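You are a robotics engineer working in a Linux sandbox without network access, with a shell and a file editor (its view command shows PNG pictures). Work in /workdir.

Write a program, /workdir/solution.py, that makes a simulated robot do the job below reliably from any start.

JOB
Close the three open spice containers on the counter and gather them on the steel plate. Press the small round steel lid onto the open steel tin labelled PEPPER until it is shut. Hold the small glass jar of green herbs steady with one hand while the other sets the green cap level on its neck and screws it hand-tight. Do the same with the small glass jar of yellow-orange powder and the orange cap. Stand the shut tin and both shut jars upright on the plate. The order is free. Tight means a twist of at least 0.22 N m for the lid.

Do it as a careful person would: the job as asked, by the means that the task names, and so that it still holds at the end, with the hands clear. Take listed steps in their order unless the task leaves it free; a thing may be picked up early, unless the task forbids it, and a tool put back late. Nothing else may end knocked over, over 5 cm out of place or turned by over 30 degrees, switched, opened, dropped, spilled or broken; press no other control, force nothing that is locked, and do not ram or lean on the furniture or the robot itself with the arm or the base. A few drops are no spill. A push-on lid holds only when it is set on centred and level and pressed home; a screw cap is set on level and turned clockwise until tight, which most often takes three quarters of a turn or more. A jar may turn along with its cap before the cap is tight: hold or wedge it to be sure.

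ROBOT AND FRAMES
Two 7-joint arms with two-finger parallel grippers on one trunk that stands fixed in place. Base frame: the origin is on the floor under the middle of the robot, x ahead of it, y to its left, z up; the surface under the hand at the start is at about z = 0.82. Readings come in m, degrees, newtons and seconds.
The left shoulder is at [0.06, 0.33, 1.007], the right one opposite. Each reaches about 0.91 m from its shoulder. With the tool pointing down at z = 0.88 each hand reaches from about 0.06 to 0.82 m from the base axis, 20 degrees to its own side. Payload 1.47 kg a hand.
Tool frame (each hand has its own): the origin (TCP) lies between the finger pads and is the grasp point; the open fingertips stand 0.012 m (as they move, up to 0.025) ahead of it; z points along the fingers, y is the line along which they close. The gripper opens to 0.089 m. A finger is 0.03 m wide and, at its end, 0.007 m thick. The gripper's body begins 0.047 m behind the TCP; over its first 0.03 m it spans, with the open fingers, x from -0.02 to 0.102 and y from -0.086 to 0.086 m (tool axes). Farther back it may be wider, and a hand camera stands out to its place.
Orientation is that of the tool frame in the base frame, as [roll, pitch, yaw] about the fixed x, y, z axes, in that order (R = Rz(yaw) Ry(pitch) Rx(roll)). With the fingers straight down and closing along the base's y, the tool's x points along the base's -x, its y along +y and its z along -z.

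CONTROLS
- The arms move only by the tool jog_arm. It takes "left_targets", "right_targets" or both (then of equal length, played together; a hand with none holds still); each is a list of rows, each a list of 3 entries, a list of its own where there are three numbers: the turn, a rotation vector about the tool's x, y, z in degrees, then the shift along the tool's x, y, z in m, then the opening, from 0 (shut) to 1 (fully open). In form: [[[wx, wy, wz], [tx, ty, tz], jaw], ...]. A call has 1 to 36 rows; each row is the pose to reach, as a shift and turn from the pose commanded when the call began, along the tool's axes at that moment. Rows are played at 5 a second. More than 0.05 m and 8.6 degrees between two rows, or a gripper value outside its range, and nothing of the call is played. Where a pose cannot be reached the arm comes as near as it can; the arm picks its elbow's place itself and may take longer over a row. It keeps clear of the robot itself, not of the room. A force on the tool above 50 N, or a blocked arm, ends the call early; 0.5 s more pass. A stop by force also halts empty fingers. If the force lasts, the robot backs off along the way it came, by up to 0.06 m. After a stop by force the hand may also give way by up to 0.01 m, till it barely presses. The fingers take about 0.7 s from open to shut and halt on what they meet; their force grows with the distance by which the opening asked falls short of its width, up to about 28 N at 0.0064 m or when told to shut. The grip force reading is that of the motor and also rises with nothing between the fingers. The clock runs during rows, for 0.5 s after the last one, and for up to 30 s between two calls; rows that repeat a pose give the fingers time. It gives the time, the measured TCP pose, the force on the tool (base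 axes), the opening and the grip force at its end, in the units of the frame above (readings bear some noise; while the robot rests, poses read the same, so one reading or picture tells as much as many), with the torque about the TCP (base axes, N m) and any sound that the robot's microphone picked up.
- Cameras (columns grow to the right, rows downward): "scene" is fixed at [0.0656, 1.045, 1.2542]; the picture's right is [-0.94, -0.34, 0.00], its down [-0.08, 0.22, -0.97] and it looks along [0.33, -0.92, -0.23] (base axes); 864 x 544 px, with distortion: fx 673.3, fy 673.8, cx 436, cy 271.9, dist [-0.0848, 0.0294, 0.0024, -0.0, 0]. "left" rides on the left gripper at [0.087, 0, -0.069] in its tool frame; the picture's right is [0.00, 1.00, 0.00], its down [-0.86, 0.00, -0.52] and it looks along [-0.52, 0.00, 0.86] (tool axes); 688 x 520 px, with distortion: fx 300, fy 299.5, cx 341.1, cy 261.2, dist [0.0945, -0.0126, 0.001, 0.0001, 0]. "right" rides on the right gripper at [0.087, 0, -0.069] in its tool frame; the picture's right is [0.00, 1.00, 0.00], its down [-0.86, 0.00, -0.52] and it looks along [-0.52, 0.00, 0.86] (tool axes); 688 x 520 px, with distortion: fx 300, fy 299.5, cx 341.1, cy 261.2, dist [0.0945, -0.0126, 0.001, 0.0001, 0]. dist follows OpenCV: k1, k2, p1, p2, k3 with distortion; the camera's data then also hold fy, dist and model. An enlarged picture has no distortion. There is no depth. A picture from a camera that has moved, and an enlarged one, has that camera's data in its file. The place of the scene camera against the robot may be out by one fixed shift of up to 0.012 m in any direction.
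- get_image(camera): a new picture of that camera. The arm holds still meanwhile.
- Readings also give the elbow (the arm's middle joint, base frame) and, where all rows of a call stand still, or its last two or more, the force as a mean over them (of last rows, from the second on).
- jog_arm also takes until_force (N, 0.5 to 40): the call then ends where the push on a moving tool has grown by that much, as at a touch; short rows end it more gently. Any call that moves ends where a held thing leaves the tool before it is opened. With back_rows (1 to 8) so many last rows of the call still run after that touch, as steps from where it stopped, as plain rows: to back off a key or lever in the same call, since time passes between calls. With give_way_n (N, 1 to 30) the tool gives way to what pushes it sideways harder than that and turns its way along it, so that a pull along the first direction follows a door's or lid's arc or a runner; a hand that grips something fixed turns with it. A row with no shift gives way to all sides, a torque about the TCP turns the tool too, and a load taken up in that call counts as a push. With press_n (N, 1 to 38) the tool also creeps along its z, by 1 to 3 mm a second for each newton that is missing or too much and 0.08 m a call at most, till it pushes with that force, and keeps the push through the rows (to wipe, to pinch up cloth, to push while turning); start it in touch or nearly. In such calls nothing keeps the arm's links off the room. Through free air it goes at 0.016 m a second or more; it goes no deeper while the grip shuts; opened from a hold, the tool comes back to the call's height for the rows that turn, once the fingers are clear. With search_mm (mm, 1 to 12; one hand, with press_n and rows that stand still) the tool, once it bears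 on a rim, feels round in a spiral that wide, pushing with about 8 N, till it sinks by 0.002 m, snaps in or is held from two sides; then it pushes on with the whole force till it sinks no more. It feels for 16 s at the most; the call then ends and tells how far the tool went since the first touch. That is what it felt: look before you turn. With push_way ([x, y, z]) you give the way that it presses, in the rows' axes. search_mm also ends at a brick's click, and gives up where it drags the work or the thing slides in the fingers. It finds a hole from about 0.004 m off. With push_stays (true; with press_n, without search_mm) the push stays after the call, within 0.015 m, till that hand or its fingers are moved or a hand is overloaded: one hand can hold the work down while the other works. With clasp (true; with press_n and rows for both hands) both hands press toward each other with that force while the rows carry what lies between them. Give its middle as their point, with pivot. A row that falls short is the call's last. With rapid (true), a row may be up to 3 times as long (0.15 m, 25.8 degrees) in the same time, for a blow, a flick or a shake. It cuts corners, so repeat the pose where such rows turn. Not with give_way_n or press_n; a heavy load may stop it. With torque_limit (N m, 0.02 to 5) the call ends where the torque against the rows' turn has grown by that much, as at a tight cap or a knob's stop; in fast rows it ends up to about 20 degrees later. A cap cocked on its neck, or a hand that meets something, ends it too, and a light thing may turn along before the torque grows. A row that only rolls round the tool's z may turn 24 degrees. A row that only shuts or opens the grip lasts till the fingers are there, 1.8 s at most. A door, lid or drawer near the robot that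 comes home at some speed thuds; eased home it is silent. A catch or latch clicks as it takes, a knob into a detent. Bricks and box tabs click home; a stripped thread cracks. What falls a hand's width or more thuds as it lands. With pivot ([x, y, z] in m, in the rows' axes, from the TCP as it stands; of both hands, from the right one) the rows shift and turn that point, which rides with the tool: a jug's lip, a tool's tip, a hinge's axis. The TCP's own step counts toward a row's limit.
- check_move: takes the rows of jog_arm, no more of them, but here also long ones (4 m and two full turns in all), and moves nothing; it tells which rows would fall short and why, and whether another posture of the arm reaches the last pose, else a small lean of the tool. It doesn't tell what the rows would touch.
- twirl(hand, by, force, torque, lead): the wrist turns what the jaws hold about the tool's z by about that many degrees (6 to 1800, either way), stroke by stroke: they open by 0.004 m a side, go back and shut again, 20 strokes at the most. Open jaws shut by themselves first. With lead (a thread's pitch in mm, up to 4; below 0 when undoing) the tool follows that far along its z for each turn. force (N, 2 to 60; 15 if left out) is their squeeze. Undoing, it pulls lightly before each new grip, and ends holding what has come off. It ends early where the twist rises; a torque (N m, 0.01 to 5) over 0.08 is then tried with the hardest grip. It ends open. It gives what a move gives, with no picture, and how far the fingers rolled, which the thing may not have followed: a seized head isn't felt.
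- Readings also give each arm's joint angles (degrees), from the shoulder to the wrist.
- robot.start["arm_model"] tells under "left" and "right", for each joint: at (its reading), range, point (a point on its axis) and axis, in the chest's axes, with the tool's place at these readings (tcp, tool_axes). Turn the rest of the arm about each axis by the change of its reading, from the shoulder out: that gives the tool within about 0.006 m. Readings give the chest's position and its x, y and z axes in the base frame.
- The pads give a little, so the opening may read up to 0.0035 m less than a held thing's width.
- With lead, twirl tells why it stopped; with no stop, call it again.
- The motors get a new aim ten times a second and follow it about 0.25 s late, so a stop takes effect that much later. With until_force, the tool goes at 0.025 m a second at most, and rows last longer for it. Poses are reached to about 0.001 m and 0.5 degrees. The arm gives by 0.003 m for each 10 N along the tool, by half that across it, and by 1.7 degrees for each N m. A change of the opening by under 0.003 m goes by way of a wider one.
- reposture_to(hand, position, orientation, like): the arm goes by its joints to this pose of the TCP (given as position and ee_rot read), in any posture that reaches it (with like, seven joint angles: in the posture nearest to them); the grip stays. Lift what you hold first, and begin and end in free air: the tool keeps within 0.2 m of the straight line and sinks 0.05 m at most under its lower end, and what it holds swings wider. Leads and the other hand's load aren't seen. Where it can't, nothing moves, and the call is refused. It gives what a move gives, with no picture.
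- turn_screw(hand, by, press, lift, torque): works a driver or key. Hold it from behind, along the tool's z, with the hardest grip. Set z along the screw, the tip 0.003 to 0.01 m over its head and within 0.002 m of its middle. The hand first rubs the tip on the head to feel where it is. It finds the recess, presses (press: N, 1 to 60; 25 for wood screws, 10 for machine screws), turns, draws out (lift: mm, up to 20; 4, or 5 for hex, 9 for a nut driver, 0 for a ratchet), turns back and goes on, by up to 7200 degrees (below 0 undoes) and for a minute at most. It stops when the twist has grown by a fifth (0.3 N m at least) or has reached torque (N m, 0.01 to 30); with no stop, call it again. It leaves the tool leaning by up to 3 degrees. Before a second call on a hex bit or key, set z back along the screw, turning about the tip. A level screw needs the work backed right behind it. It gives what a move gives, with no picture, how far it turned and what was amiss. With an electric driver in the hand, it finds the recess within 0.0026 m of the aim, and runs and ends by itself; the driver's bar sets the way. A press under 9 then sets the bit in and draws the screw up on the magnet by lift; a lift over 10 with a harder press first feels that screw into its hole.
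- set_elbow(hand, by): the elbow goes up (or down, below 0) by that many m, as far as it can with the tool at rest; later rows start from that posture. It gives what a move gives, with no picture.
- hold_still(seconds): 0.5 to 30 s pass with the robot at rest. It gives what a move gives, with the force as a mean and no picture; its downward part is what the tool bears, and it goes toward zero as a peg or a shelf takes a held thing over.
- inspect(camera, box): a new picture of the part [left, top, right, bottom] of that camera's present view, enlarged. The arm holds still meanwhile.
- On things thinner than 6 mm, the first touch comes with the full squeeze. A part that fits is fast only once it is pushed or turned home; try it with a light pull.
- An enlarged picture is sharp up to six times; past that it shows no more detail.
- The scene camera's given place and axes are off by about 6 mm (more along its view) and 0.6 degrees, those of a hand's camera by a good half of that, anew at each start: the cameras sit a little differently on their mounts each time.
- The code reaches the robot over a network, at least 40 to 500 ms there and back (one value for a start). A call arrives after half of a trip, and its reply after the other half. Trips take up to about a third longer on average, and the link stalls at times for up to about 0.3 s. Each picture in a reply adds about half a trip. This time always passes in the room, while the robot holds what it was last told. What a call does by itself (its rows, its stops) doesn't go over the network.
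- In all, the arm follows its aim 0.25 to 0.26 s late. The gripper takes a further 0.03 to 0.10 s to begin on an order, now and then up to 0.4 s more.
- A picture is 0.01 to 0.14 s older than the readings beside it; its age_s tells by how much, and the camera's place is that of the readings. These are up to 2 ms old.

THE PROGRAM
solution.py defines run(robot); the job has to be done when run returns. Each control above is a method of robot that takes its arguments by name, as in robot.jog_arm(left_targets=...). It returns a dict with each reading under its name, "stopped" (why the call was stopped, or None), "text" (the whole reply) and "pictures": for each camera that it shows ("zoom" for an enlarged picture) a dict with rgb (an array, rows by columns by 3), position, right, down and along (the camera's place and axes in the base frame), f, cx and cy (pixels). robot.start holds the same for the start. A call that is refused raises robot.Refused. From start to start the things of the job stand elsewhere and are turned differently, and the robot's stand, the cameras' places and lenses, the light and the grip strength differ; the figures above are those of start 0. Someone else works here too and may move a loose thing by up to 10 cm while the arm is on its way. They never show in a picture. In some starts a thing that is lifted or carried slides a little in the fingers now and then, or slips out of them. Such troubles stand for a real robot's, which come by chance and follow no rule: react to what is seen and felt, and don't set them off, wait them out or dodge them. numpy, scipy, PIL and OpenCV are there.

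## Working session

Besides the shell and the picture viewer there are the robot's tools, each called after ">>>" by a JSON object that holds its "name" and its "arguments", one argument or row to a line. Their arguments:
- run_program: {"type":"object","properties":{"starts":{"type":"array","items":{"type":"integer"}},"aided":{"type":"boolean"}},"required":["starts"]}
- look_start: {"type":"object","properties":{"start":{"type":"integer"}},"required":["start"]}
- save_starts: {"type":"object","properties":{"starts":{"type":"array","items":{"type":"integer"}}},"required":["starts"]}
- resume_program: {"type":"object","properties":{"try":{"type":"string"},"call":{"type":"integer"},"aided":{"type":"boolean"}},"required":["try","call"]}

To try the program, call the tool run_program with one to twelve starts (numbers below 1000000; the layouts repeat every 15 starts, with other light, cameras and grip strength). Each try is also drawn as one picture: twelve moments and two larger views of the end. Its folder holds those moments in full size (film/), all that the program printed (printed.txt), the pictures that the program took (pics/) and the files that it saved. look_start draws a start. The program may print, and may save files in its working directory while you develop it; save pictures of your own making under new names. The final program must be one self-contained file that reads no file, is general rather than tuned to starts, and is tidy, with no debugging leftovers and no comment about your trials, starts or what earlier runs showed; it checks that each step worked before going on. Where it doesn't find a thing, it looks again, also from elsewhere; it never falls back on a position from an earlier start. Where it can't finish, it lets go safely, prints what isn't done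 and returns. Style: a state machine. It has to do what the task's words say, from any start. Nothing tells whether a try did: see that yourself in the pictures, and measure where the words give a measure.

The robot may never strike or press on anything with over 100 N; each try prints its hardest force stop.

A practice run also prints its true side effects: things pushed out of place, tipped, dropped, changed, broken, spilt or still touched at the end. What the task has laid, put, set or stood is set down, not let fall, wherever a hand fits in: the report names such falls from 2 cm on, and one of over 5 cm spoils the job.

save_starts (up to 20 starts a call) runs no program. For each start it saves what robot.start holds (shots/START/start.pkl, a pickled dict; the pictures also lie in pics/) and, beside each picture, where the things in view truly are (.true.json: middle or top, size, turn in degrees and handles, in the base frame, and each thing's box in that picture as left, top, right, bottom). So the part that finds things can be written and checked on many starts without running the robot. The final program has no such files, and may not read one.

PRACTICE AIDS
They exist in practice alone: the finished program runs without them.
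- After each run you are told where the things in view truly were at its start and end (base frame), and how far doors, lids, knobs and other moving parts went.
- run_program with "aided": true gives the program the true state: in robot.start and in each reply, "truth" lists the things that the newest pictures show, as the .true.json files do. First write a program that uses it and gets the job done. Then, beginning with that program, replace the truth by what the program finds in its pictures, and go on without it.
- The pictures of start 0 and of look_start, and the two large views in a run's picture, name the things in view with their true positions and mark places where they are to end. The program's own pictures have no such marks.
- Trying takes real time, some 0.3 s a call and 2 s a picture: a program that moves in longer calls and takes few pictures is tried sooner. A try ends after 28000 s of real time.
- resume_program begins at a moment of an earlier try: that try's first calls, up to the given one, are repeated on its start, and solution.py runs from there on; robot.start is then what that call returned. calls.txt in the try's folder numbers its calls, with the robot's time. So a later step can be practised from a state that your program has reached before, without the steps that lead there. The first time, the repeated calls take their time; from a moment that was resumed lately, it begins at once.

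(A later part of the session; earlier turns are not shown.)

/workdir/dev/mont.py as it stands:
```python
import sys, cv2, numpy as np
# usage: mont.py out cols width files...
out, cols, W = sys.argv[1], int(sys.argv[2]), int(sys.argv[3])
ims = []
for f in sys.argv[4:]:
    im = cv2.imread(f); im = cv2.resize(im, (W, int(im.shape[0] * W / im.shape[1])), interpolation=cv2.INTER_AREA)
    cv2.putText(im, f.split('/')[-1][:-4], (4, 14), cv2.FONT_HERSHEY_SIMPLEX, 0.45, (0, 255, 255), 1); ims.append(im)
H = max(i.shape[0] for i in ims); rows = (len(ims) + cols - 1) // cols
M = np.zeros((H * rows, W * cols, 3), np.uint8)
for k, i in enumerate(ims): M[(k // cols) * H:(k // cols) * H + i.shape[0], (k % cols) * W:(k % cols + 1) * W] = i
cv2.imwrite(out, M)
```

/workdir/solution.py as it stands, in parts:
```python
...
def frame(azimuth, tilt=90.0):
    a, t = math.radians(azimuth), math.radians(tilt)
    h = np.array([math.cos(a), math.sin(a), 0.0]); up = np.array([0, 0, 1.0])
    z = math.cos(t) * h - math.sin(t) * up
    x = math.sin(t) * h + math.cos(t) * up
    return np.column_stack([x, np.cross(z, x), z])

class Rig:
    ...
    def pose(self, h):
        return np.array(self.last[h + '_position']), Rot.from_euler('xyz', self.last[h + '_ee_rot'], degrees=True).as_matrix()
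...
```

```bash
cd /workdir
cat > dev/p1_motion.py <<'EOF'
"""Close the pepper tin and the two spice jars, and stand all three on the steel plate."""
import math
from dataclasses import dataclass

import cv2
import numpy as np
from scipy.optimize import least_squares, minimize
from scipy.spatial import ConvexHull
from scipy.spatial.transform import Rotation

COUNTER = 0.82
UP = np.array([0.0, 0.0, 1.0])
SHOULDER = {"left": np.array([0.06, 0.33, 1.007]), "right": np.array([0.06, -0.33, 1.007])}
OUTWARD = {"left": 1.0, "right": -1.0}
FULL_OPENING = 0.089


class Trouble(Exception):
    """A step did not work out."""


# ---------------------------------------------------------------- geometry

def wrap(degrees):
    return (degrees + 180.0) % 360.0 - 180.0


def heading(degrees):
    return np.array([math.cos(math.radians(degrees)), math.sin(math.radians(degrees))])


def bearing(vector):
    return math.degrees(math.atan2(vector[1], vector[0]))


def at(xy, z):
    return np.array([xy[0], xy[1], z], float)


def distance(a, b):
    return math.hypot(a[0] - b[0], a[1] - b[1])


def tool_axes(azimuth, dip):
    """Axes of a hand whose fingers point `dip` degrees below the horizon toward `azimuth`.

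    The fingers close level. The camera is on top, or toward the azimuth if they point straight down.
    """
    ahead, sin, cos = at(heading(azimuth), 0.0), math.sin(math.radians(dip)), math.cos(math.radians(dip))
    x, z = sin * ahead + cos * UP, cos * ahead - sin * UP
    return np.column_stack([x, np.cross(z, x), z])


def radial(side, xy):
    """Azimuth from a shoulder to a place."""
    return bearing(np.asarray(xy)[:2] - SHOULDER[side][:2])


def tip_length(opening):
    """How far the fingertips stand ahead of the TCP; the fingers swing on links."""
    return math.sqrt(0.0547 ** 2 - (opening / 2 - 0.0095) ** 2) - 0.030


def reaches(side, position, azimuth, dip=90.0):
    """Whether a hand that points about down gets to this pose with some reach and wrist roll to spare."""
    wrist = position - 0.247 * tool_axes(azimuth, dip)[:, 2] - SHOULDER[side]
    out = math.hypot(wrist[0], wrist[1]) - 0.076
    roll = abs(wrap(azimuth - radial(side, position)))
    return out > 0.15 and math.hypot(out, wrist[2]) < 0.632 and roll <= (150.0 if dip == 90.0 else 60.0)


# ---------------------------------------------------------------- arms

class Link:
    """The robot and its latest readings."""

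    def __init__(self, robot):
        self.robot = robot
        self.readings = robot.start

    def call(self, control, **arguments):
        try:
            reply = getattr(self.robot, control)(**arguments)
        except self.robot.Refused as refusal:
            raise Trouble(f"{control} was refused: {refusal}") from refusal
        if "left_position" in reply:
            self.readings = reply
        return reply


class Arm:
    """One arm, moved by poses in the base frame: position, azimuth and dip."""

    def __init__(self, link, side):
        self.link, self.side = link, side
        self.opening = FULL_OPENING
        self.resync()

    def read(self, name):
        return self.link.readings[f"{self.side}_{name}"]

    @property
    def position(self):
        return np.array(self.read("position"))

    @property
    def axes(self):
        return Rotation.from_euler("xyz", self.read("ee_rot"), degrees=True).as_matrix()

    def resync(self):
        """Take the measured pose for the commanded one."""
        self.aim, self.aim_axes = self.position, self.axes
        self.azimuth = bearing(self.aim_axes[:, 1]) + 90.0
        fingers = self.aim_axes[:, 2]
        self.dip = math.degrees(math.atan2(-fingers[2], fingers[:2] @ heading(self.azimuth)))

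    def play(self, poses, **options):
        """Play (position, axes) poses as the rows of one call."""
        rows = [[Rotation.from_matrix(self.aim_axes.T @ axes).as_rotvec(degrees=True).tolist(),
                 (self.aim_axes.T @ (position - self.aim)).tolist(),
                 self.opening / FULL_OPENING] for position, axes in poses]
        return self.link.call("jog_arm", **{f"{self.side}_targets": rows}, **options)

    def unwound(self, position, azimuth):
        """The value of this azimuth that the wrist gets to without running into its stop."""
        roll = OUTWARD[self.side] * self.read("joint angles")[6]
        now = roll + wrap(self.azimuth - radial(self.side, self.aim) - roll)
        swing = wrap(radial(self.side, position) - radial(self.side, self.aim))
        return self.azimuth + swing + wrap(azimuth - radial(self.side, position)) - now

    def move(self, position=None, azimuth=None, dip=None, step=0.04, turn=8.0, rest=0, **options):
        """Go straight to a pose. Gives the reply; a stop ends the move where it is."""
        position = self.aim if position is None else np.array(position, float)
        dip = self.dip if dip is None else dip
        if azimuth is None:
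            azimuth = self.azimuth
        elif dip > 45.0:
            azimuth = self.unwound(position, azimuth)
        else:
            azimuth = self.azimuth + wrap(azimuth - self.azimuth)
        first = np.array([*self.aim, self.azimuth, self.dip])
        change = np.array([*position, azimuth, dip]) - first
        count = max(1, math.ceil(np.linalg.norm(change[:3]) / step), math.ceil(math.hypot(*change[3:]) / turn))
        way = [first + change * min(1.0, k / count) for k in range(1, count + rest + 1)]
        calls = max(math.ceil(len(way) / 36), math.ceil(abs(change[3]) / 160.0), 1)
        for part in np.array_split(way, calls):
            poses = [(row[:3], tool_axes(*row[3:])) for row in part]
            reply = self.play(poses, **options)
            (self.aim, self.aim_axes), (self.azimuth, self.dip) = poses[-1], part[-1][3:]
            if reply["stopped"] or "press_n" in options or self.off_aim():
                self.resync()
                break
        return reply

    def off_aim(self):
        turn = Rotation.from_matrix(self.aim_axes.T @ self.axes).magnitude()
        return np.linalg.norm(self.position - self.aim) > 0.005 or math.degrees(turn) > 3.0

    def go(self, position=None, azimuth=None, dip=None, **options):
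        """A move that has to arrive."""
        goal = self.aim if position is None else np.array(position, float)
        reply = self.move(goal, azimuth, dip, **options)
        turned = azimuth is None or abs(wrap(azimuth - self.azimuth)) < 3.0
        if reply["stopped"] or np.linalg.norm(self.position - goal) > 0.005 or not turned:
            raise Trouble(f"the {self.side} hand did not arrive: {reply['stopped'] or 'it fell short'}")

    def settle(self, position, azimuth, dip=90.0, within=0.0003):
        """Go to a pose and correct what friction in the joints leaves over."""
        self.go(position, azimuth, dip, step=0.01, rest=1)
        goal, axes = self.aim, self.aim_axes
        for _ in range(4):
            if distance(self.position, goal) < within:
                break
            self.aim, self.aim_axes = self.position, self.axes
            self.play([(goal, axes)] * 2)
            self.aim, self.aim_axes = goal, axes

    def set_opening(self, opening):
        """Open or shut the fingers; gives the width that they then read."""
        self.opening = min(opening, FULL_OPENING)
        self.play([(self.aim, self.aim_axes)])
        return self.read("gripper_width")

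    def repose(self, position, azimuth, dip, like):
        """Change to another posture by the joints, in free air."""
        angles = Rotation.from_matrix(tool_axes(azimuth, dip)).as_euler("xyz", degrees=True)
        reply = self.link.call("reposture_to", hand=self.side, position=list(map(float, position)),
                               orientation=angles.tolist(), like=list(map(float, like)))
        self.resync()
        if reply["stopped"] or np.linalg.norm(self.position - position) > 0.01:
            raise Trouble(f"the {self.side} arm did not get into its posture")

EOF
cat > dev/tour.py <<'EOF'

import pickle
def run(robot):
    link = Link(robot); arms = {s: Arm(link, s) for s in ("left", "right")}
    log = []
    def keep(side, tag, reply, key):
        a = arms[side]
        log.append(dict(side=side, tag=tag, pic=reply["pictures"][key], pos=a.position, axes=a.axes, truth=reply["truth"]))
    def find(name, truth):
        return [np.array(t["centre"][:2]) for t in truth if t["name"] == name]
    for s, y in (("left", 0.15), ("right", -0.17)):
        arms[s].go([0.42, y, 1.2], 180, 90, rest=1); print(arms[s].read("joint angles"))
    truth = []
    for s in arms:
        r = link.call("get_image", camera=s); keep(s, "survey", r, s); truth += r["truth"]
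    def look(side, tag, xy, top, half, az, z=None):
        a = arms[side]
        p = at(xy - 0.057 * heading(az), z or max(0.97, top + 0.12))
        a.go(at(a.aim, max(a.aim[2], 1.0)))
        a.go(at(p, max(p[2], 1.0)), az, 90); a.go(p, rest=1)
        c = np.array([[0, 1, 0], [-0.8564, 0, -0.5163], [-0.5163, 0, 0.8564]]) @ (a.axes.T @ (at(xy, top) - a.position) - [0.087, 0, -0.069])
        u, v, w = 341 + 300 * c[0] / c[2], 261 + 300 * c[1] / c[2], 300 * half / c[2]
        r = link.call("inspect", camera=side, box=[max(0, int(u - w * 1.32)), max(0, int(v - w)), min(688, int(u + w * 1.32)), min(520, int(v + w))])
        keep(side, tag, r, "zoom")
    def tour(side, items):
        for k, (tag, xy, top, half) in enumerate(items):
            for rel in ((-60, 60) if k % 2 else (60, -60)):
                try: look(side, tag, xy, top, half, radial(side, xy) + rel)
                except Trouble as e: print(tag, e)
    try:
        arms["right"].go([0.33, -0.5, 1.18], 90)
        tour("left", [("lid", find("pepper tin lid", truth)[0], 0.834, 0.06), ("tin", find("pepper tin", truth)[0], 0.895, 0.06)])
        plate = find("steel dinner plate", truth)[0]
        look("left", "plate", plate, 0.84, 0.15, radial("left", plate), 1.08)
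        arms["left"].go([0.33, 0.5, 1.18], -60)
        caps = sorted(find("lid", truth), key=lambda p: -p[1]); jars = sorted(find("spice jar", truth), key=lambda p: -p[1])
        tour("right", [("orange jar", jars[-1], 0.92, 0.045), ("orange cap", caps[-1], 0.838, 0.04), ("green cap", caps[0], 0.838, 0.04), ("green jar", jars[0], 0.92, 0.045)])
    finally:
        pickle.dump(log, open("log.pkl", "wb"))
EOF
cat dev/p1_motion.py dev/tour.py > solution.py
```

```text
(no output)
```

>>> {"name": "run_program", "arguments": {
  "starts": [15,16,17,18,19,20,21,22],
  "aided": true
}}

```text
start 15: the program ran to its end; ended at 94 s after 57 calls; force stops 0; side effects: none; picture: runs/009_start15/film.png
truly, at the start (base frame, m): pepper tin middle [0.429, 0.116, 0.857], turned 174.0 degrees; steel dinner plate middle [0.692, 0.041, 0.83], turned -3.0 degrees; spice jar middle [0.434, -0.005, 0.87], turned 179.0 degrees; spice jar middle [0.443, -0.289, 0.87], turned -103.0 degrees; pepper tin lid middle [0.5, 0.27, 0.827], turned -90.0 degrees; lid middle [0.55, 0.03, 0.829], turned -90.0 degrees; lid middle [0.58, -0.17, 0.829], turned -90.0 degrees
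truly, at the end (base frame, m): pepper tin middle [0.429, 0.116, 0.857], turned 174.0 degrees; steel dinner plate middle [0.692, 0.041, 0.83], turned -3.0 degrees; spice jar middle [0.434, -0.005, 0.87], turned 179.0 degrees; spice jar middle [0.443, -0.289, 0.87], turned -103.0 degrees; lid middle [0.55, 0.03, 0.829], turned -90.0 degrees; lid middle [0.58, -0.17, 0.829], turned -90.0 degrees; pepper tin lid middle [0.5, 0.27, 0.827], turned -90.0 degrees; right burner knob middle [0.816, 0.109, 0.873], turned to 0.0 degrees (shut 0.0, open 180.0)
truly, parts that move: right burner knob turns from 0 (shut) to 180 (open) degrees: 0 at the start, 0 to 0 on the way, 0 at the end; lighter button slides from 0 (shut) to 14 (open) mm: -0 at the start, -0 to -0 on the way, -0 at the end; left burner knob turns from 0 (shut) to 180 (open) degrees: 0 at the start, 0 to 0 on the way, 0 at the end
[62.9, -11.4, -30.3, 88.4, -5.8, 101.5, -148.0]
[56.8, -12.3, -27.1, 89.7, -5.6, 101.3, -150.8]
green jar the right hand did not arrive: it fell short

start 16: the program ran to its end; ended at 90 s after 59 calls; force stops 0; side effects: none; picture: runs/009_start16/film.png
truly, at the start (base frame, m): pepper tin middle [0.359, 0.135, 0.857], turned 24.0 degrees; steel dinner plate middle [0.59, 0.14, 0.83], turned -90.0 degrees; spice jar middle [0.356, -0.032, 0.87], turned 46.0 degrees; spice jar middle [0.415, -0.275, 0.87], turned 123.0 degrees; lid middle [0.48, -0.12, 0.829], turned -90.0 degrees; lid middle [0.45, 0.08, 0.829], turned -90.0 degrees; pepper tin lid middle [0.4, 0.32, 0.827], turned -90.0 degrees; onion middle [0.48, -0.43, 0.859], turned -90.0 degrees; right burner knob middle [0.716, 0.159, 0.873], turned to 0.0 degrees (shut 0.0, open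 180.0); milk pan middle [0.7, -0.24, 0.869], turned -110.0 degrees
truly, at the end (base frame, m): pepper tin middle [0.359, 0.135, 0.857], turned 24.0 degrees; steel dinner plate middle [0.59, 0.14, 0.83], turned -90.0 degrees; spice jar middle [0.356, -0.032, 0.87], turned 46.0 degrees; spice jar middle [0.415, -0.275, 0.87], turned 123.0 degrees; lid middle [0.48, -0.12, 0.829], turned -90.0 degrees; lid middle [0.45, 0.08, 0.829], turned -90.0 degrees; pepper tin lid middle [0.4, 0.32, 0.827], turned -90.0 degrees; onion middle [0.48, -0.43, 0.859], turned -90.0 degrees; milk pan middle [0.7, -0.24, 0.869], turned -110.0 degrees
truly, parts that move: right burner knob turns from 0 (shut) to 180 (open) degrees: 0 at the start, 0 to 0 on the way, 0 at the end; kitchen scale tare button slides from 0 (shut) to 2 (open) mm: -0 at the start, -0 to -0 on the way, -0 at the end; lighter button slides from 0 (shut) to 14 (open) mm: -0 at the start, -0 to -0 on the way, -0 at the end; left burner knob turns from 0 (shut) to 180 (open) degrees: 0 at the start, 0 to 0 on the way, 0 at the end
[53.8, -10.2, -23.0, 88.1, -4.0, 101.3, -149.7]
[49.2, -11.8, -20.9, 89.6, -4.2, 101.4, -152.2]

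start 17: the program ran to its end; ended at 84 s after 59 calls; force stops 0; side effects: none; picture: runs/009_start17/film.png
truly, at the start (base frame, m): pepper tin middle [0.395, 0.005, 0.857], turned -39.0 degrees; steel dinner plate middle [0.64, 0.04, 0.83], turned -90.0 degrees; spice jar middle [0.445, -0.12, 0.87], turned -48.0 degrees; spice jar middle [0.386, -0.498, 0.87], turned -177.0 degrees; lid middle [0.5, -0.02, 0.829], turned -90.0 degrees; lid middle [0.53, -0.22, 0.829], turned -90.0 degrees; pepper tin lid middle [0.45, 0.22, 0.827], turned -90.0 degrees; onion middle [0.53, -0.53, 0.859], turned -90.0 degrees; ginger root middle [0.46, -0.59, 0.834], turned -10.0 degrees
truly, at the end (base frame, m): pepper tin middle [0.395, 0.005, 0.857], turned -39.0 degrees; steel dinner plate middle [0.64, 0.04, 0.83], turned -90.0 degrees; spice jar middle [0.445, -0.12, 0.87], turned -48.0 degrees; spice jar middle [0.386, -0.498, 0.87], turned -177.0 degrees; lid middle [0.53, -0.22, 0.829], turned -90.0 degrees; lid middle [0.5, -0.02, 0.829], turned -90.0 degrees; milk pan middle [0.75, -0.34, 0.869], turned -110.0 degrees; onion middle [0.53, -0.53, 0.859], turned -90.0 degrees; right burner knob middle [0.766, 0.059, 0.873], turned to 0.0 degrees (shut 0.0, open 180.0); pepper tin lid middle [0.45, 0.22, 0.827], turned -90.0 degrees
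truly, parts that move: right burner knob turns from 0 (shut) to 180 (open) degrees: 0 at the start, 0 to 0 on the way, 0 at the end; lighter button slides from 0 (shut) to 14 (open) mm: -0 at the start, -0 to -0 on the way, -0 at the end; left burner knob turns from 0 (shut) to 180 (open) degrees: 0 at the start, 0 to 0 on the way, 0 at the end; kitchen scale tare button slides from 0 (shut) to 2 (open) mm: -0 at the start, -0 to -0 on the way, -0 at the end
[33.6, -9.1, -6.2, 87.7, -1.0, 101.4, -152.8]
[87.5, -18.6, -48.2, 89.3, -14.2, 102.9, -142.4]

start 18: the program ran to its end; ended at 72 s after 59 calls; force stops 0; side effects: none; picture: runs/009_start18/film.png
truly, at the start (base frame, m): pepper tin middle [0.513, 0.161, 0.857], turned 25.0 degrees; steel dinner plate middle [0.69, 0.09, 0.83], turned -90.0 degrees; spice jar middle [0.591, -0.086, 0.87], turned 33.0 degrees; spice jar middle [0.549, -0.322, 0.87], turned -39.0 degrees; lid middle [0.58, -0.17, 0.829], turned -90.0 degrees; lid middle [0.55, 0.03, 0.829], turned -90.0 degrees; pepper tin lid middle [0.5, 0.27, 0.827], turned -90.0 degrees
truly, at the end (base frame, m): pepper tin middle [0.513, 0.161, 0.857], turned 25.0 degrees; steel dinner plate middle [0.69, 0.09, 0.83], turned -90.0 degrees; spice jar middle [0.591, -0.086, 0.87], turned 33.0 degrees; spice jar middle [0.549, -0.322, 0.87], turned -39.0 degrees; lid middle [0.58, -0.17, 0.829], turned -90.0 degrees; lid middle [0.55, 0.03, 0.829], turned -90.0 degrees; milk pan middle [0.8, -0.29, 0.869], turned -110.0 degrees; right burner knob middle [0.816, 0.109, 0.873], turned to 0.0 degrees (shut 0.0, open 180.0); onion middle [0.58, -0.48, 0.859], turned -90.0 degrees
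truly, parts that move: right burner knob turns from 0 (shut) to 180 (open) degrees: 0 at the start, 0 to 0 on the way, 0 at the end; lighter button slides from 0 (shut) to 14 (open) mm: -0 at the start, -0 to -0 on the way, -0 at the end; left burner knob turns from 0 (shut) to 180 (open) degrees: 0 at the start, 0 to 0 on the way, 0 at the end; kitchen scale tare button slides from 0 (shut) to 2 (open) mm: -0 at the start, -0 to -0 on the way, -0 at the end
[46.9, -10.1, -17.0, 88.4, -3.0, 101.2, -150.5]
[56.6, -12.7, -26.7, 89.8, -5.8, 101.5, -150.6]

start 19: the program ran to its end; ended at 81 s after 59 calls; force stops 0; side effects: none; picture: runs/009_start19/film.png
truly, at the start (base frame, m): pepper tin middle [0.585, 0.344, 0.857], turned -148.0 degrees; steel dinner plate middle [0.64, 0.14, 0.83], turned -90.0 degrees; spice jar middle [0.434, 0.013, 0.87], turned -50.0 degrees; spice jar middle [0.4, -0.345, 0.87], turned -115.0 degrees; pepper tin lid middle [0.45, 0.32, 0.827], turned -90.0 degrees; lid middle [0.5, 0.08, 0.829], turned -90.0 degrees; lid middle [0.53, -0.12, 0.829], turned -90.0 degrees; right burner knob middle [0.766, 0.159, 0.873], turned to 0.0 degrees (shut 0.0, open 180.0)
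truly, at the end (base frame, m): pepper tin middle [0.585, 0.344, 0.857], turned -148.0 degrees; steel dinner plate middle [0.64, 0.14, 0.83], turned -90.0 degrees; spice jar middle [0.434, 0.013, 0.87], turned -50.0 degrees; spice jar middle [0.4, -0.345, 0.87], turned -115.0 degrees; lid middle [0.53, -0.12, 0.829], turned -90.0 degrees; lid middle [0.5, 0.08, 0.829], turned -90.0 degrees; milk pan middle [0.75, -0.24, 0.869], turned -110.0 degrees; pepper tin lid middle [0.45, 0.32, 0.827], turned -90.0 degrees; right burner knob middle [0.766, 0.159, 0.873], turned to 0.0 degrees (shut 0.0, open 180.0); onion middle [0.53, -0.43, 0.859], turned -90.0 degrees
truly, parts that move: right burner knob turns from 0 (shut) to 180 (open) degrees: 0 at the start, 0 to 0 on the way, 0 at the end; lighter button slides from 0 (shut) to 14 (open) mm: -0 at the start, -0 to -0 on the way, -0 at the end; left burner knob turns from 0 (shut) to 180 (open) degrees: 0 at the start, 0 to 0 on the way, 0 at the end; kitchen scale tare button slides from 0 (shut) to 2 (open) mm: -0 at the start, -0 to -0 on the way, -0 at the end
[83.9, -14.5, -46.1, 87.9, -10.7, 102.1, -143.6]
[64.7, -13.2, -33.2, 89.3, -7.3, 101.7, -149.3]

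start 20: the program ran to its end; ended at 93 s after 61 calls; force stops 0; side effects: none; picture: runs/009_start20/film.png
truly, at the start (base frame, m): pepper tin middle [0.61, 0.302, 0.857], turned 66.0 degrees; steel dinner plate middle [0.69, 0.04, 0.83], turned -90.0 degrees; spice jar middle [0.474, -0.084, 0.87], turned -90.0 degrees; spice jar middle [0.547, -0.384, 0.87], turned 155.0 degrees; lid middle [0.58, -0.22, 0.829], turned -90.0 degrees; lid middle [0.55, -0.02, 0.829], turned -90.0 degrees; white bowl of coconut paste middle [0.745, 0.662, 0.85], turned -90.0 degrees; steel bowl middle [0.735, 0.86, 0.845], turned -90.0 degrees; spoon middle [0.755, 0.755, 0.829], turned 2.0 degrees
truly, at the end (base frame, m): pepper tin middle [0.61, 0.302, 0.857], turned 66.0 degrees; steel dinner plate middle [0.69, 0.04, 0.83], turned -90.0 degrees; spice jar middle [0.474, -0.084, 0.87], turned -90.0 degrees; spice jar middle [0.547, -0.384, 0.87], turned 155.0 degrees; lid middle [0.58, -0.22, 0.829], turned -90.0 degrees; lid middle [0.55, -0.02, 0.829], turned -90.0 degrees; pepper tin lid middle [0.5, 0.22, 0.827], turned -90.0 degrees; milk pan middle [0.8, -0.34, 0.869], turned -110.0 degrees; right burner knob middle [0.816, 0.059, 0.873], turned to 0.0 degrees (shut 0.0, open 180.0); onion middle [0.58, -0.53, 0.859], turned -90.0 degrees
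truly, parts that move: right burner knob turns from 0 (shut) to 180 (open) degrees: 0 at the start, 0 to 0 on the way, 0 at the end; lighter button slides from 0 (shut) to 14 (open) mm: -0 at the start, -0 to -0 on the way, -0 at the end; left burner knob turns from 0 (shut) to 180 (open) degrees: 0 at the start, 0 to 0 on the way, 0 at the end; kitchen scale tare button slides from 0 (shut) to 2 (open) mm: -0 at the start, -0 to -0 on the way, -0 at the end
[29.0, -9.1, -2.0, 87.8, -0.4, 101.2, -153.1]
[82.0, -17.5, -44.9, 89.7, -12.6, 102.6, -144.3]

start 21: the program ran to its end; ended at 95 s after 59 calls; force stops 0; side effects: none; picture: runs/009_start21/film.png
truly, at the start (base frame, m): pepper tin middle [0.396, 0.102, 0.857], turned 43.0 degrees; steel dinner plate middle [0.64, 0.09, 0.83], turned -90.0 degrees; spice jar middle [0.516, -0.1, 0.87], turned 91.0 degrees; spice jar middle [0.487, -0.265, 0.87], turned 72.0 degrees; pepper tin lid middle [0.45, 0.27, 0.827], turned -90.0 degrees; lid middle [0.53, -0.17, 0.829], turned -90.0 degrees; lid middle [0.5, 0.03, 0.829], turned -90.0 degrees
truly, at the end (base frame, m): pepper tin middle [0.396, 0.102, 0.857], turned 43.0 degrees; steel dinner plate middle [0.64, 0.09, 0.83], turned -90.0 degrees; spice jar middle [0.516, -0.1, 0.87], turned 91.0 degrees; spice jar middle [0.487, -0.265, 0.87], turned 72.0 degrees; lid middle [0.53, -0.17, 0.829], turned -90.0 degrees; lid middle [0.5, 0.03, 0.829], turned -90.0 degrees; milk pan middle [0.75, -0.29, 0.869], turned -110.0 degrees; onion middle [0.53, -0.48, 0.859], turned -90.0 degrees; right burner knob middle [0.766, 0.109, 0.873], turned to 0.0 degrees (shut 0.0, open 180.0); pepper tin lid middle [0.45, 0.27, 0.827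], turned -90.0 degrees; ginger root middle [0.46, -0.54, 0.834], turned -10.0 degrees; garlic bulb middle [0.56, -0.55, 0.846], turned -50.0 degrees
truly, parts that move: right burner knob turns from 0 (shut) to 180 (open) degrees: 0 at the start, 0 to 0 on the way, 0 at the end; lighter button slides from 0 (shut) to 14 (open) mm: -0 at the start, -0 to -0 on the way, -0 at the end; left burner knob turns from 0 (shut) to 180 (open) degrees: 0 at the start, 0 to 0 on the way, 0 at the end; kitchen scale tare button slides from 0 (shut) to 2 (open) mm: -0 at the start, -0 to -0 on the way, -0 at the end
[77.2, -13.1, -41.4, 87.9, -8.8, 101.9, -145.3]
[61.1, -12.8, -30.4, 89.6, -6.5, 101.4, -150.0]

start 22: the program ran to its end; ended at 98 s after 59 calls; force stops 0; side effects: none; picture: runs/009_start22/film.png
truly, at the start (base frame, m): pepper tin middle [0.522, 0.315, 0.857], turned -3.0 degrees; steel dinner plate middle [0.64, 0.04, 0.83], turned -90.0 degrees; spice jar middle [0.498, -0.158, 0.87], turned -120.0 degrees; spice jar middle [0.464, -0.367, 0.87], turned -68.0 degrees; lid middle [0.53, -0.22, 0.829], turned -90.0 degrees; pepper tin lid middle [0.45, 0.22, 0.827], turned -90.0 degrees; lid middle [0.5, -0.02, 0.829], turned -90.0 degrees; onion middle [0.53, -0.53, 0.859], turned -90.0 degrees; milk pan middle [0.75, -0.34, 0.869], turned -110.0 degrees; ginger root middle [0.46, -0.59, 0.834], turned -10.0 degrees
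truly, at the end (base frame, m): pepper tin middle [0.522, 0.315, 0.857], turned -3.0 degrees; steel dinner plate middle [0.64, 0.04, 0.83], turned -90.0 degrees; spice jar middle [0.498, -0.158, 0.87], turned -120.0 degrees; spice jar middle [0.464, -0.367, 0.87], turned -68.0 degrees; lid middle [0.53, -0.22, 0.829], turned -90.0 degrees; lid middle [0.5, -0.02, 0.829], turned -90.0 degrees; milk pan middle [0.75, -0.34, 0.869], turned -110.0 degrees; onion middle [0.53, -0.53, 0.859], turned -90.0 degrees; right burner knob middle [0.766, 0.059, 0.873], turned to 0.0 degrees (shut 0.0, open 180.0); ginger root middle [0.46, -0.59, 0.834], turned -10.0 degrees; garlic bulb middle [0.56, -0.6, 0.846], turned -50.0 degrees
truly, parts that move: right burner knob turns from 0 (shut) to 180 (open) degrees: 0 at the start, 0 to 0 on the way, 0 at the end; lighter button slides from 0 (shut) to 14 (open) mm: -0 at the start, -0 to -0 on the way, -0 at the end; left burner knob turns from 0 (shut) to 180 (open) degrees: 0 at the start, 0 to 0 on the way, 0 at the end; kitchen scale tare button slides from 0 (shut) to 2 (open) mm: -0 at the start, -0 to -0 on the way, -0 at the end
[65.9, -11.5, -32.8, 87.9, -6.3, 101.8, -147.6]
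[84.0, -17.2, -46.4, 88.5, -12.7, 103.1, -144.0]
```

```bash
cd /workdir && cat > dev/data.py <<'EOF'
import pickle, glob, numpy as np, cv2
def load(pattern='009'):
    out = []
    for f in sorted(glob.glob(f'/workdir/runs/{pattern}_start*/log.pkl')):
        s = int(f.split('start')[1].split('/')[0])
        for e in pickle.load(open(f, 'rb')): e['start'] = s; out.append(e)
    return out
def sheet(ims, cols, W, out, labels=None):
    ims = [cv2.resize(i, (W, int(i.shape[0] * W / i.shape[1])), interpolation=cv2.INTER_AREA) for i in ims]
    H = max(i.shape[0] for i in ims); M = np.zeros((H * ((len(ims) + cols - 1) // cols), W * cols, 3), np.uint8)
    for k, i in enumerate(ims):
        i = np.ascontiguousarray(i[:, :, ::-1])
        if labels: cv2.putText(i, str(labels[k]), (3, 12), cv2.FONT_HERSHEY_SIMPLEX, 0.42, (0, 255, 255), 1)
        M[(k // cols) * H:(k // cols) * H + i.shape[0], (k % cols) * W:(k % cols + 1) * W] = i
    cv2.imwrite(out, M)
EOF
cd dev && python3 -c "
from data import *
D=load()
ims=[];lab=[]
for tag in ['lid','tin','orange jar','green jar','orange cap','green cap','plate']:
    E=[e for e in D if e['tag']==tag]
    E=[E[k] for k in np.linspace(0,len(E)-1,6).astype(int)]
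    ims+=[e['pic']['rgb'] for e in E]; lab+=[e['start'] for e in E]
sheet(ims,6,290,'/workdir/pics/m.png',lab)
"; tail -5 /workdir/runs/009_start15/calls.txt
```

```text
53 86.8 s jog_arm
54 87.9 s jog_arm
55 92.0 s jog_arm
56 93.3 s jog_arm
57 93.7 s inspect
```

View /workdir/pics/m.png

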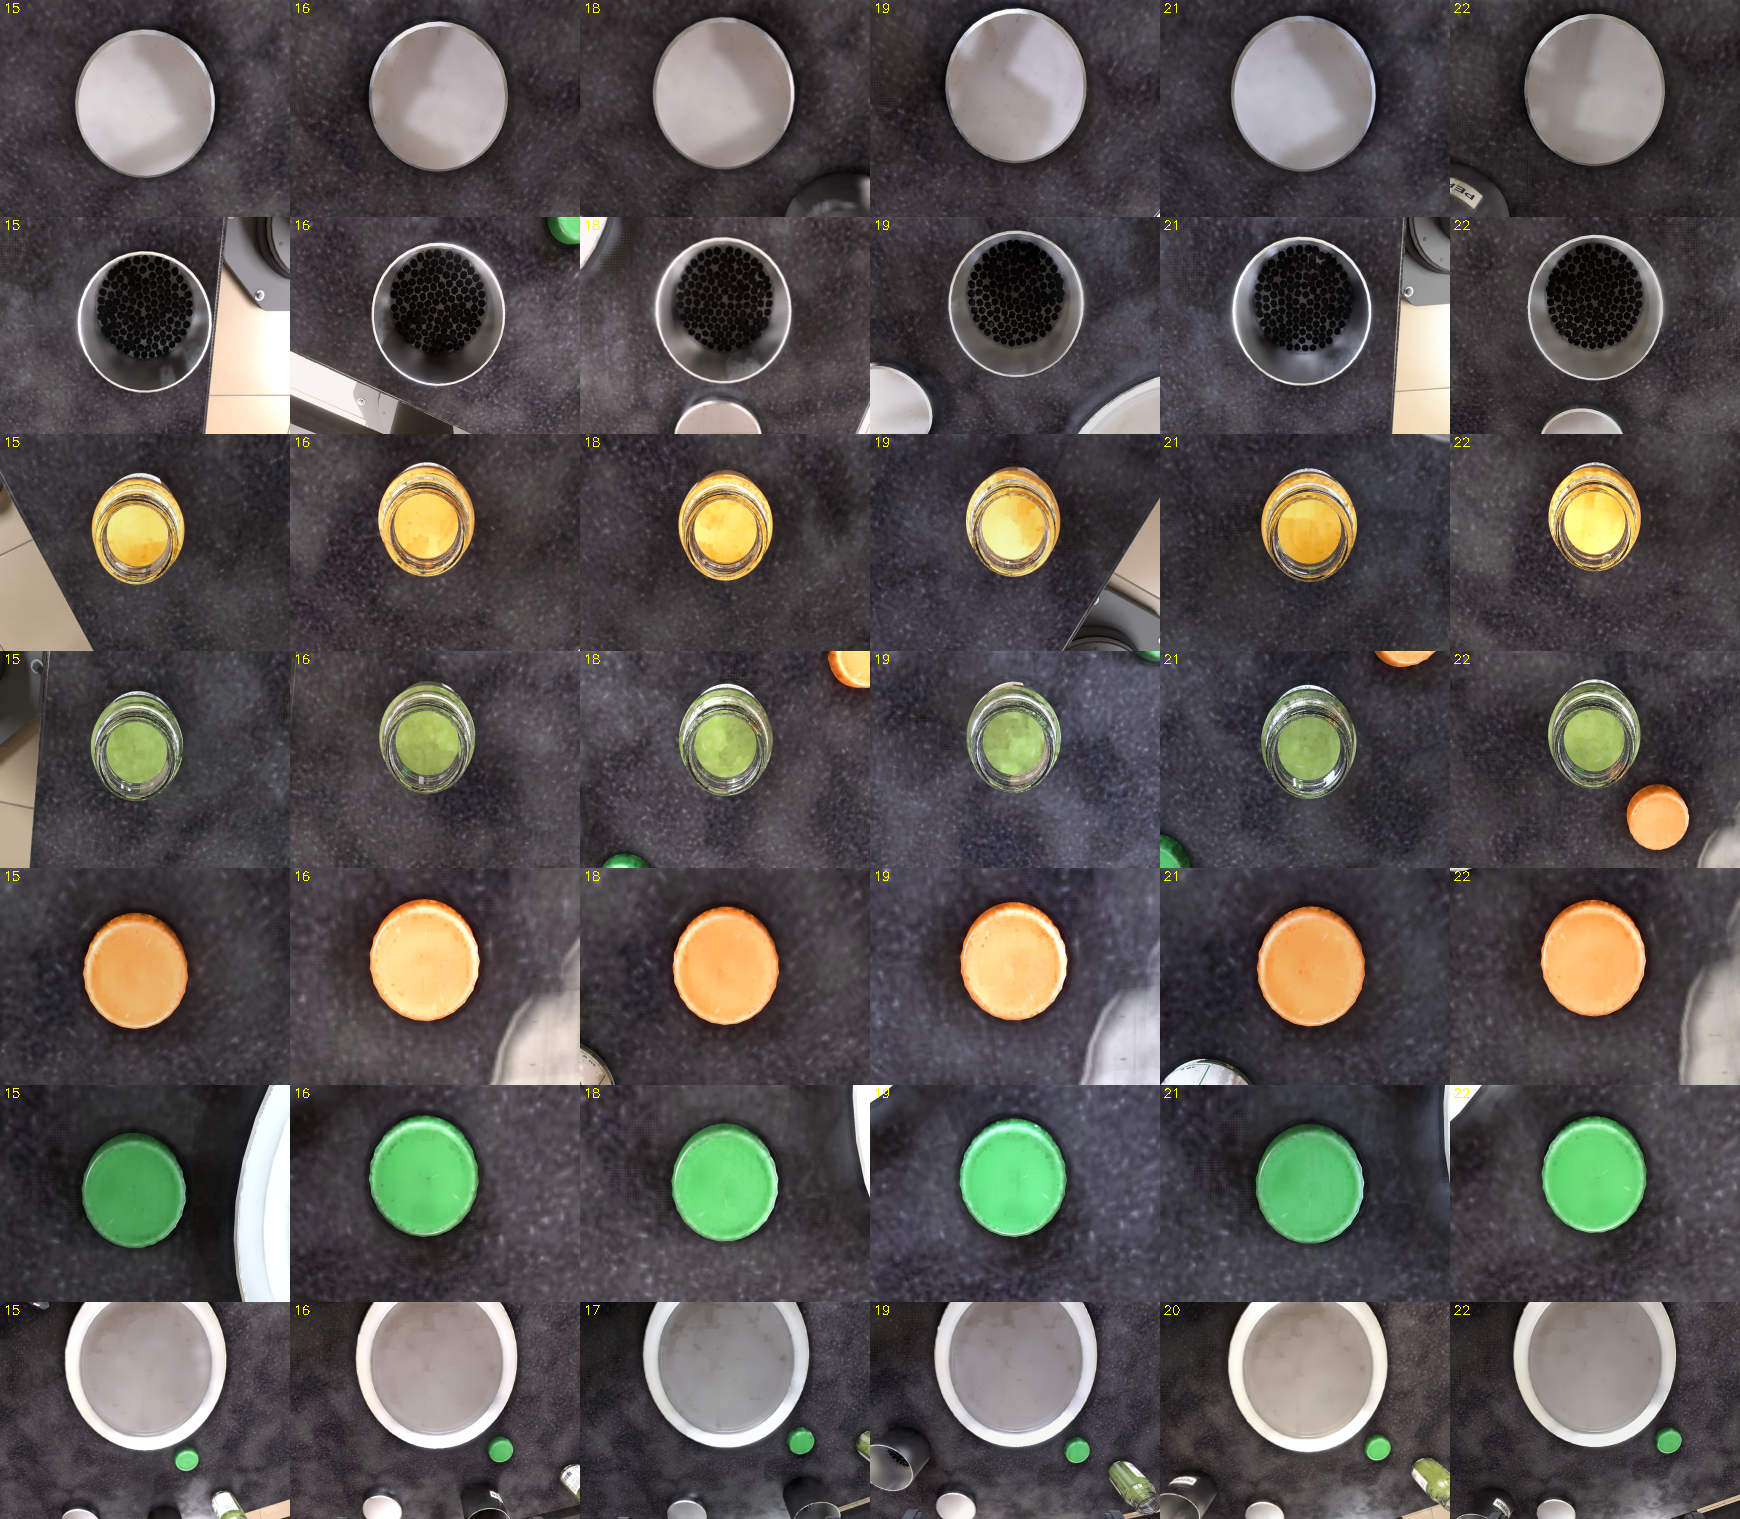

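```bash
cd /workdir && cat > dev/p2_vision.py <<'EOF'

# ---------------------------------------------------------------- what the things look like

@dataclass(frozen=True)
class Shape:
    """A round thing: its size, the rings (radius, height) that make its outline, and its colour."""
    radius: float
    height: float
    rings: tuple
    colour: str


CAP_RINGS = ((0.0192, 0.001), (0.0192, 0.016))
JAR_RINGS = ((0.0210, 0.004), (0.0213, 0.070), (0.0170, 0.098))
LID_RINGS = ((0.0385, 0.0125),)
SHAPES = {
    "plate": Shape(0.104, 0.020, ((0.104, 0.020),), "steel"),
    "tin": Shape(0.036, 0.075, ((0.036, 0.075),), "steel"),
    "lid": Shape(0.0395, 0.014, LID_RINGS, "steel"),
    "green jar": Shape(0.0215, 0.100, JAR_RINGS, "olive"),
    "orange jar": Shape(0.0215, 0.100, JAR_RINGS, "yellow"),
    "green cap": Shape(0.0195, 0.018, CAP_RINGS, "green"),
    "orange cap": Shape(0.0195, 0.018, CAP_RINGS, "orange"),
}


def sample(image, pixels):
    """The image's values at these (column, row) places, 0 outside of it."""
    flat = pixels.reshape(-1, 2).astype(np.float32)
    padded = np.resize(flat, (math.ceil(len(flat) / 1024), 1024, 2))
    values = cv2.remap(image, padded, None, cv2.INTER_LINEAR)
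    return values.reshape(-1, *image.shape[2:])[:len(flat)].reshape(*pixels.shape[:-1], *image.shape[2:])


class View:
    """A picture and its camera. `mount` is the shift and turn by which the camera sits off its given place."""

    def __init__(self, picture, mount=np.zeros(6)):
        self.rgb = picture["rgb"].astype(np.float32)
        self.given_axes = np.column_stack([picture["right"], picture["down"], picture["along"]])
        self.given_origin = np.array(picture["position"])
        self.focal = np.array([picture["f"], picture.get("fy", picture["f"])])
        self.centre = np.array([picture["cx"], picture["cy"]])
        self.k1, self.k2 = picture.get("dist", (0.0, 0.0))[:2]
        self.remount(mount)

    def remount(self, mount):
        self.origin = self.given_origin + self.given_axes @ mount[:3]
        self.axes = self.given_axes @ Rotation.from_rotvec(mount[3:]).as_matrix()

    def project(self, points):
        local = (points - self.origin) @ self.axes
        flat = local[..., :2] / np.maximum(local[..., 2:], 1e-3)
        spread = np.minimum((flat ** 2).sum(-1, keepdims=True), 3.0)
        return flat * (1 + self.k1 * spread + self.k2 * spread ** 2) * self.focal + self.centre

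    def scale(self, point):
        """Pixels to the metre at this point."""
        return self.focal[0] / max((point - self.origin) @ self.axes[:, 2], 0.01)

    def signal(self, colour):
        """An image that is high on a thing of this colour and low on the dark counter."""
        red, green, blue = np.moveaxis(self.rgb, -1, 0)
        if colour == "steel":
            return np.log(self.rgb.mean(-1) + 20.0)
        tint = {"green": green - red, "olive": green - blue, "orange": red - blue, "yellow": red - blue}[colour]
        return 2.0 * tint / (self.rgb.max(-1) + 60.0)


def outline(view, shape, foot, axes=np.eye(3), count=96):
    """Points on the outline of a thing as this view sees it, in the thing's own frame, and the outward normals in the picture."""
    angles = np.linspace(0, 2 * np.pi, count, endpoint=False)
    points = np.concatenate([np.column_stack([r * np.cos(angles), r * np.sin(angles), np.full(count, z)])
                             for r, z in shape.rings])
    pixels = view.project(foot + points @ axes.T)
    hull = ConvexHull(pixels).vertices
    hull = np.append(hull, hull[0])
    along = np.append(0.0, np.cumsum(np.linalg.norm(np.diff(pixels[hull], axis=0), axis=1)))
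    even = np.linspace(0, along[-1], count, endpoint=False)
    points = np.column_stack([np.interp(even, along, points[hull, k]) for k in range(3)])
    pixels = view.project(foot + points @ axes.T)
    tangents = np.roll(pixels, -1, 0) - np.roll(pixels, 1, 0)
    normals = np.column_stack([tangents[:, 1], -tangents[:, 0]])
    return points, normals / np.linalg.norm(normals, axis=1, keepdims=True)


def edge_slopes(image, blur):
    smooth = cv2.GaussianBlur(image, (0, 0), blur)
    return np.dstack([cv2.Sobel(smooth, cv2.CV_32F, 1, 0), cv2.Sobel(smooth, cv2.CV_32F, 0, 1)]) * (blur * 2.5 / 8)


def find_edges(slopes, pixels, normals, span):
    """For each outline point, the place of the steepest fall within `span` pixels along its normal, and that fall."""
    steps = np.linspace(-span, span, 41)
    places = pixels[:, None] + steps[:, None] * normals[:, None]
    falls = -(sample(slopes, places) * normals[:, None]).sum(-1)
    best, rows = falls.argmax(1), np.arange(len(pixels))
    return places[rows, best], np.where((best > 0) & (best < 40), falls[rows, best], 0.0)


def fit_standing(view, shape, guess, search=0.02):
    """Fit an upright thing's outline near `guess`, its foot's middle.

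    Gives that foot, the share of the outline that shows as an edge, and those outline points with their edges.
    """
    image, scale = view.signal(shape.colour), view.scale(guess + shape.height * UP)
    points, normals = outline(view, shape, guess)
    shifts = np.stack(np.meshgrid(*[np.arange(-search, search + 1e-6, 0.001)] * 2, [0.0]), -1).reshape(-1, 3)
    coarse = edge_slopes(image, max(1.0, 0.0007 * scale))
    falls = -(sample(coarse, view.project(guess + shifts[:, None] + points)) * normals).sum(-1)
    foot = guess + shifts[np.clip(falls, 0.0, 0.4).mean(1).argmax()]
    fine = edge_slopes(image, max(0.8, 0.0002 * scale))
    for span in (0.003, 0.002, 0.0012):
        points, normals = outline(view, shape, foot)
        edges, falls = find_edges(fine, view.project(foot + points), normals, max(span * scale, 2.0))
        weights = np.clip(falls / 0.3, 0.0, 1.0)

        def misfit(place):
            return ((view.project(place + points) - edges) * normals).sum(1) / scale

        foot = least_squares(lambda place: np.append(weights * misfit(place), 0.02 * (place[2] - guess[2])),
                             foot, loss="cauchy", f_scale=0.0003, x_scale=0.001).x
    shown = (falls > 0.15) & (np.abs(misfit(foot)) < max(0.0008, 1.0 / scale))
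    return foot, shown.mean(), (points[shown], normals[shown], edges[shown])

EOF
cd dev && cat p1_motion.py p2_vision.py > core.py && cat > t_fit.py <<'EOF'
from core import *
from data import *
import sys
D = load()
NAME = {'lid': 'pepper tin lid', 'tin': 'pepper tin', 'plate': 'steel dinner plate', 'cap': 'lid', 'jar': 'spice jar'}
def true_xy(e):
    c = e['pos'][:2] + 0.057 * e['axes'][:2, 0]
    T = [np.array(t['centre'][:2]) for t in e['truth'] if t['name'] == NAME[e['tag'].split()[-1]]]
    return min(T, key=lambda p: distance(p, c))
if __name__ == '__main__':
    np.set_printoptions(precision=1, suppress=True, linewidth=200)
    strips = {}
    for e in D:
        if e['tag'] == 'survey': continue
        v = View(e['pic']); sh = SHAPES[e['tag']]; t = at(true_xy(e), COUNTER)
        foot, q, _ = fit_standing(v, sh, t + [0.008, -0.006, 0])
        top = foot + sh.height * UP; hit = v.origin + (top - v.origin) * (COUNTER + sh.height - v.origin[2]) / (top[2] - v.origin[2])
        if e['start'] in (15, 16): print(e['start'], e['tag'].ljust(11), e['axes'].T @ (foot - t) * 1000, (e['axes'].T @ (hit - t))[:2] * 1000, round(q, 2))
        r, z = sh.rings[min(1, len(sh.rings) - 1)]
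        A, R = np.meshgrid(np.linspace(0, 2 * np.pi, 420), r + np.linspace(0.005, -0.007, 60))
        P = foot + (np.stack([R * np.cos(A), R * np.sin(A), 0 * R], -1) @ (e['axes'] * [1, 1, -1]).T) + z * UP
        s = sample(v.rgb, v.project(P)).astype(np.uint8); s[25, ::20] = (255, 0, 0)
        strips.setdefault(e['tag'], []).append(s)
    M = np.hstack([np.vstack([s for tag in ('lid', 'tin', 'green cap', 'orange jar', 'green jar') for s in strips[tag][k::6][:2]]) for k in range(3)])
    cv2.imwrite('/workdir/pics/m.png', M[:, :, ::-1])
EOF
python3 t_fit.py
```

```text
15 lid         [-4.9 -0.2  2.8] [-4.5 -0.2] 1.0
15 lid         [-4.8 -1.   2.8] [-4.3 -0.9] 1.0
15 tin         [-4.5 -0.5 -0.6] [-4.9 -0.5] 1.0
15 tin         [-4.4 -0.3 -0.4] [-4.5 -0.4] 1.0
15 plate       [-3.5 -0.4 -2. ] [-3.8 -0.4] 0.72
15 orange jar  [-1.5 -4.2 -3.9] [-2.5 -4.5] 0.88
15 orange jar  [-1.5 -4.1 -4. ] [-2.2 -3.8] 0.91
15 orange cap  [-1.6 -4.3 -2.9] [-2.1 -4.3] 0.98
15 orange cap  [-1.3 -4.  -3.1] [-1.9 -4.1] 0.96
15 green cap   [-1.6 -4.1 -1.2] [-1.8 -4.2] 1.0
15 green cap   [-2.1 -3.9 -1.2] [-2.2 -3.9] 1.0
15 green jar   [-1.6 -4.4 -2.1] [-1.4 -4.4] 0.71
16 lid         [-1.4  1.9  5.3] [-0.6  1.9] 0.98
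16 lid         [-0.9  1.1  5.6] [-0.1  1.1] 1.0
16 tin         [-0.8  1.1  2. ] [-0.2  0.8] 1.0
16 tin         [-0.9  1.6  2. ] [-0.7  1.7] 1.0
16 plate       [0.4 1.7 0.4] [0.5 1.7] 0.72
16 orange jar  [ 3.3 -3.5 -9.5] [ 1.9 -3.7] 0.88
16 orange jar  [ 3.4 -4.5 -8.1] [ 2.5 -4.6] 1.0
16 orange cap  [ 3.9 -4.2 -8.9] [ 2.8 -4.4] 1.0
16 orange cap  [ 3.2 -3.5 -9.2] [ 1.9 -3.7] 0.96
16 green cap   [ 2.6 -3.5 -6.8] [ 1.6 -3.7] 0.97
16 green cap   [ 3.6 -4.  -6.8] [ 2.7 -4.1] 1.0
16 green jar   [ 2.4 -5.   1.2] [ 2.4 -4.8] 0.73
16 green jar   [ 2.6 -3.8 -7.8] [ 1.6 -4.2] 0.81
```

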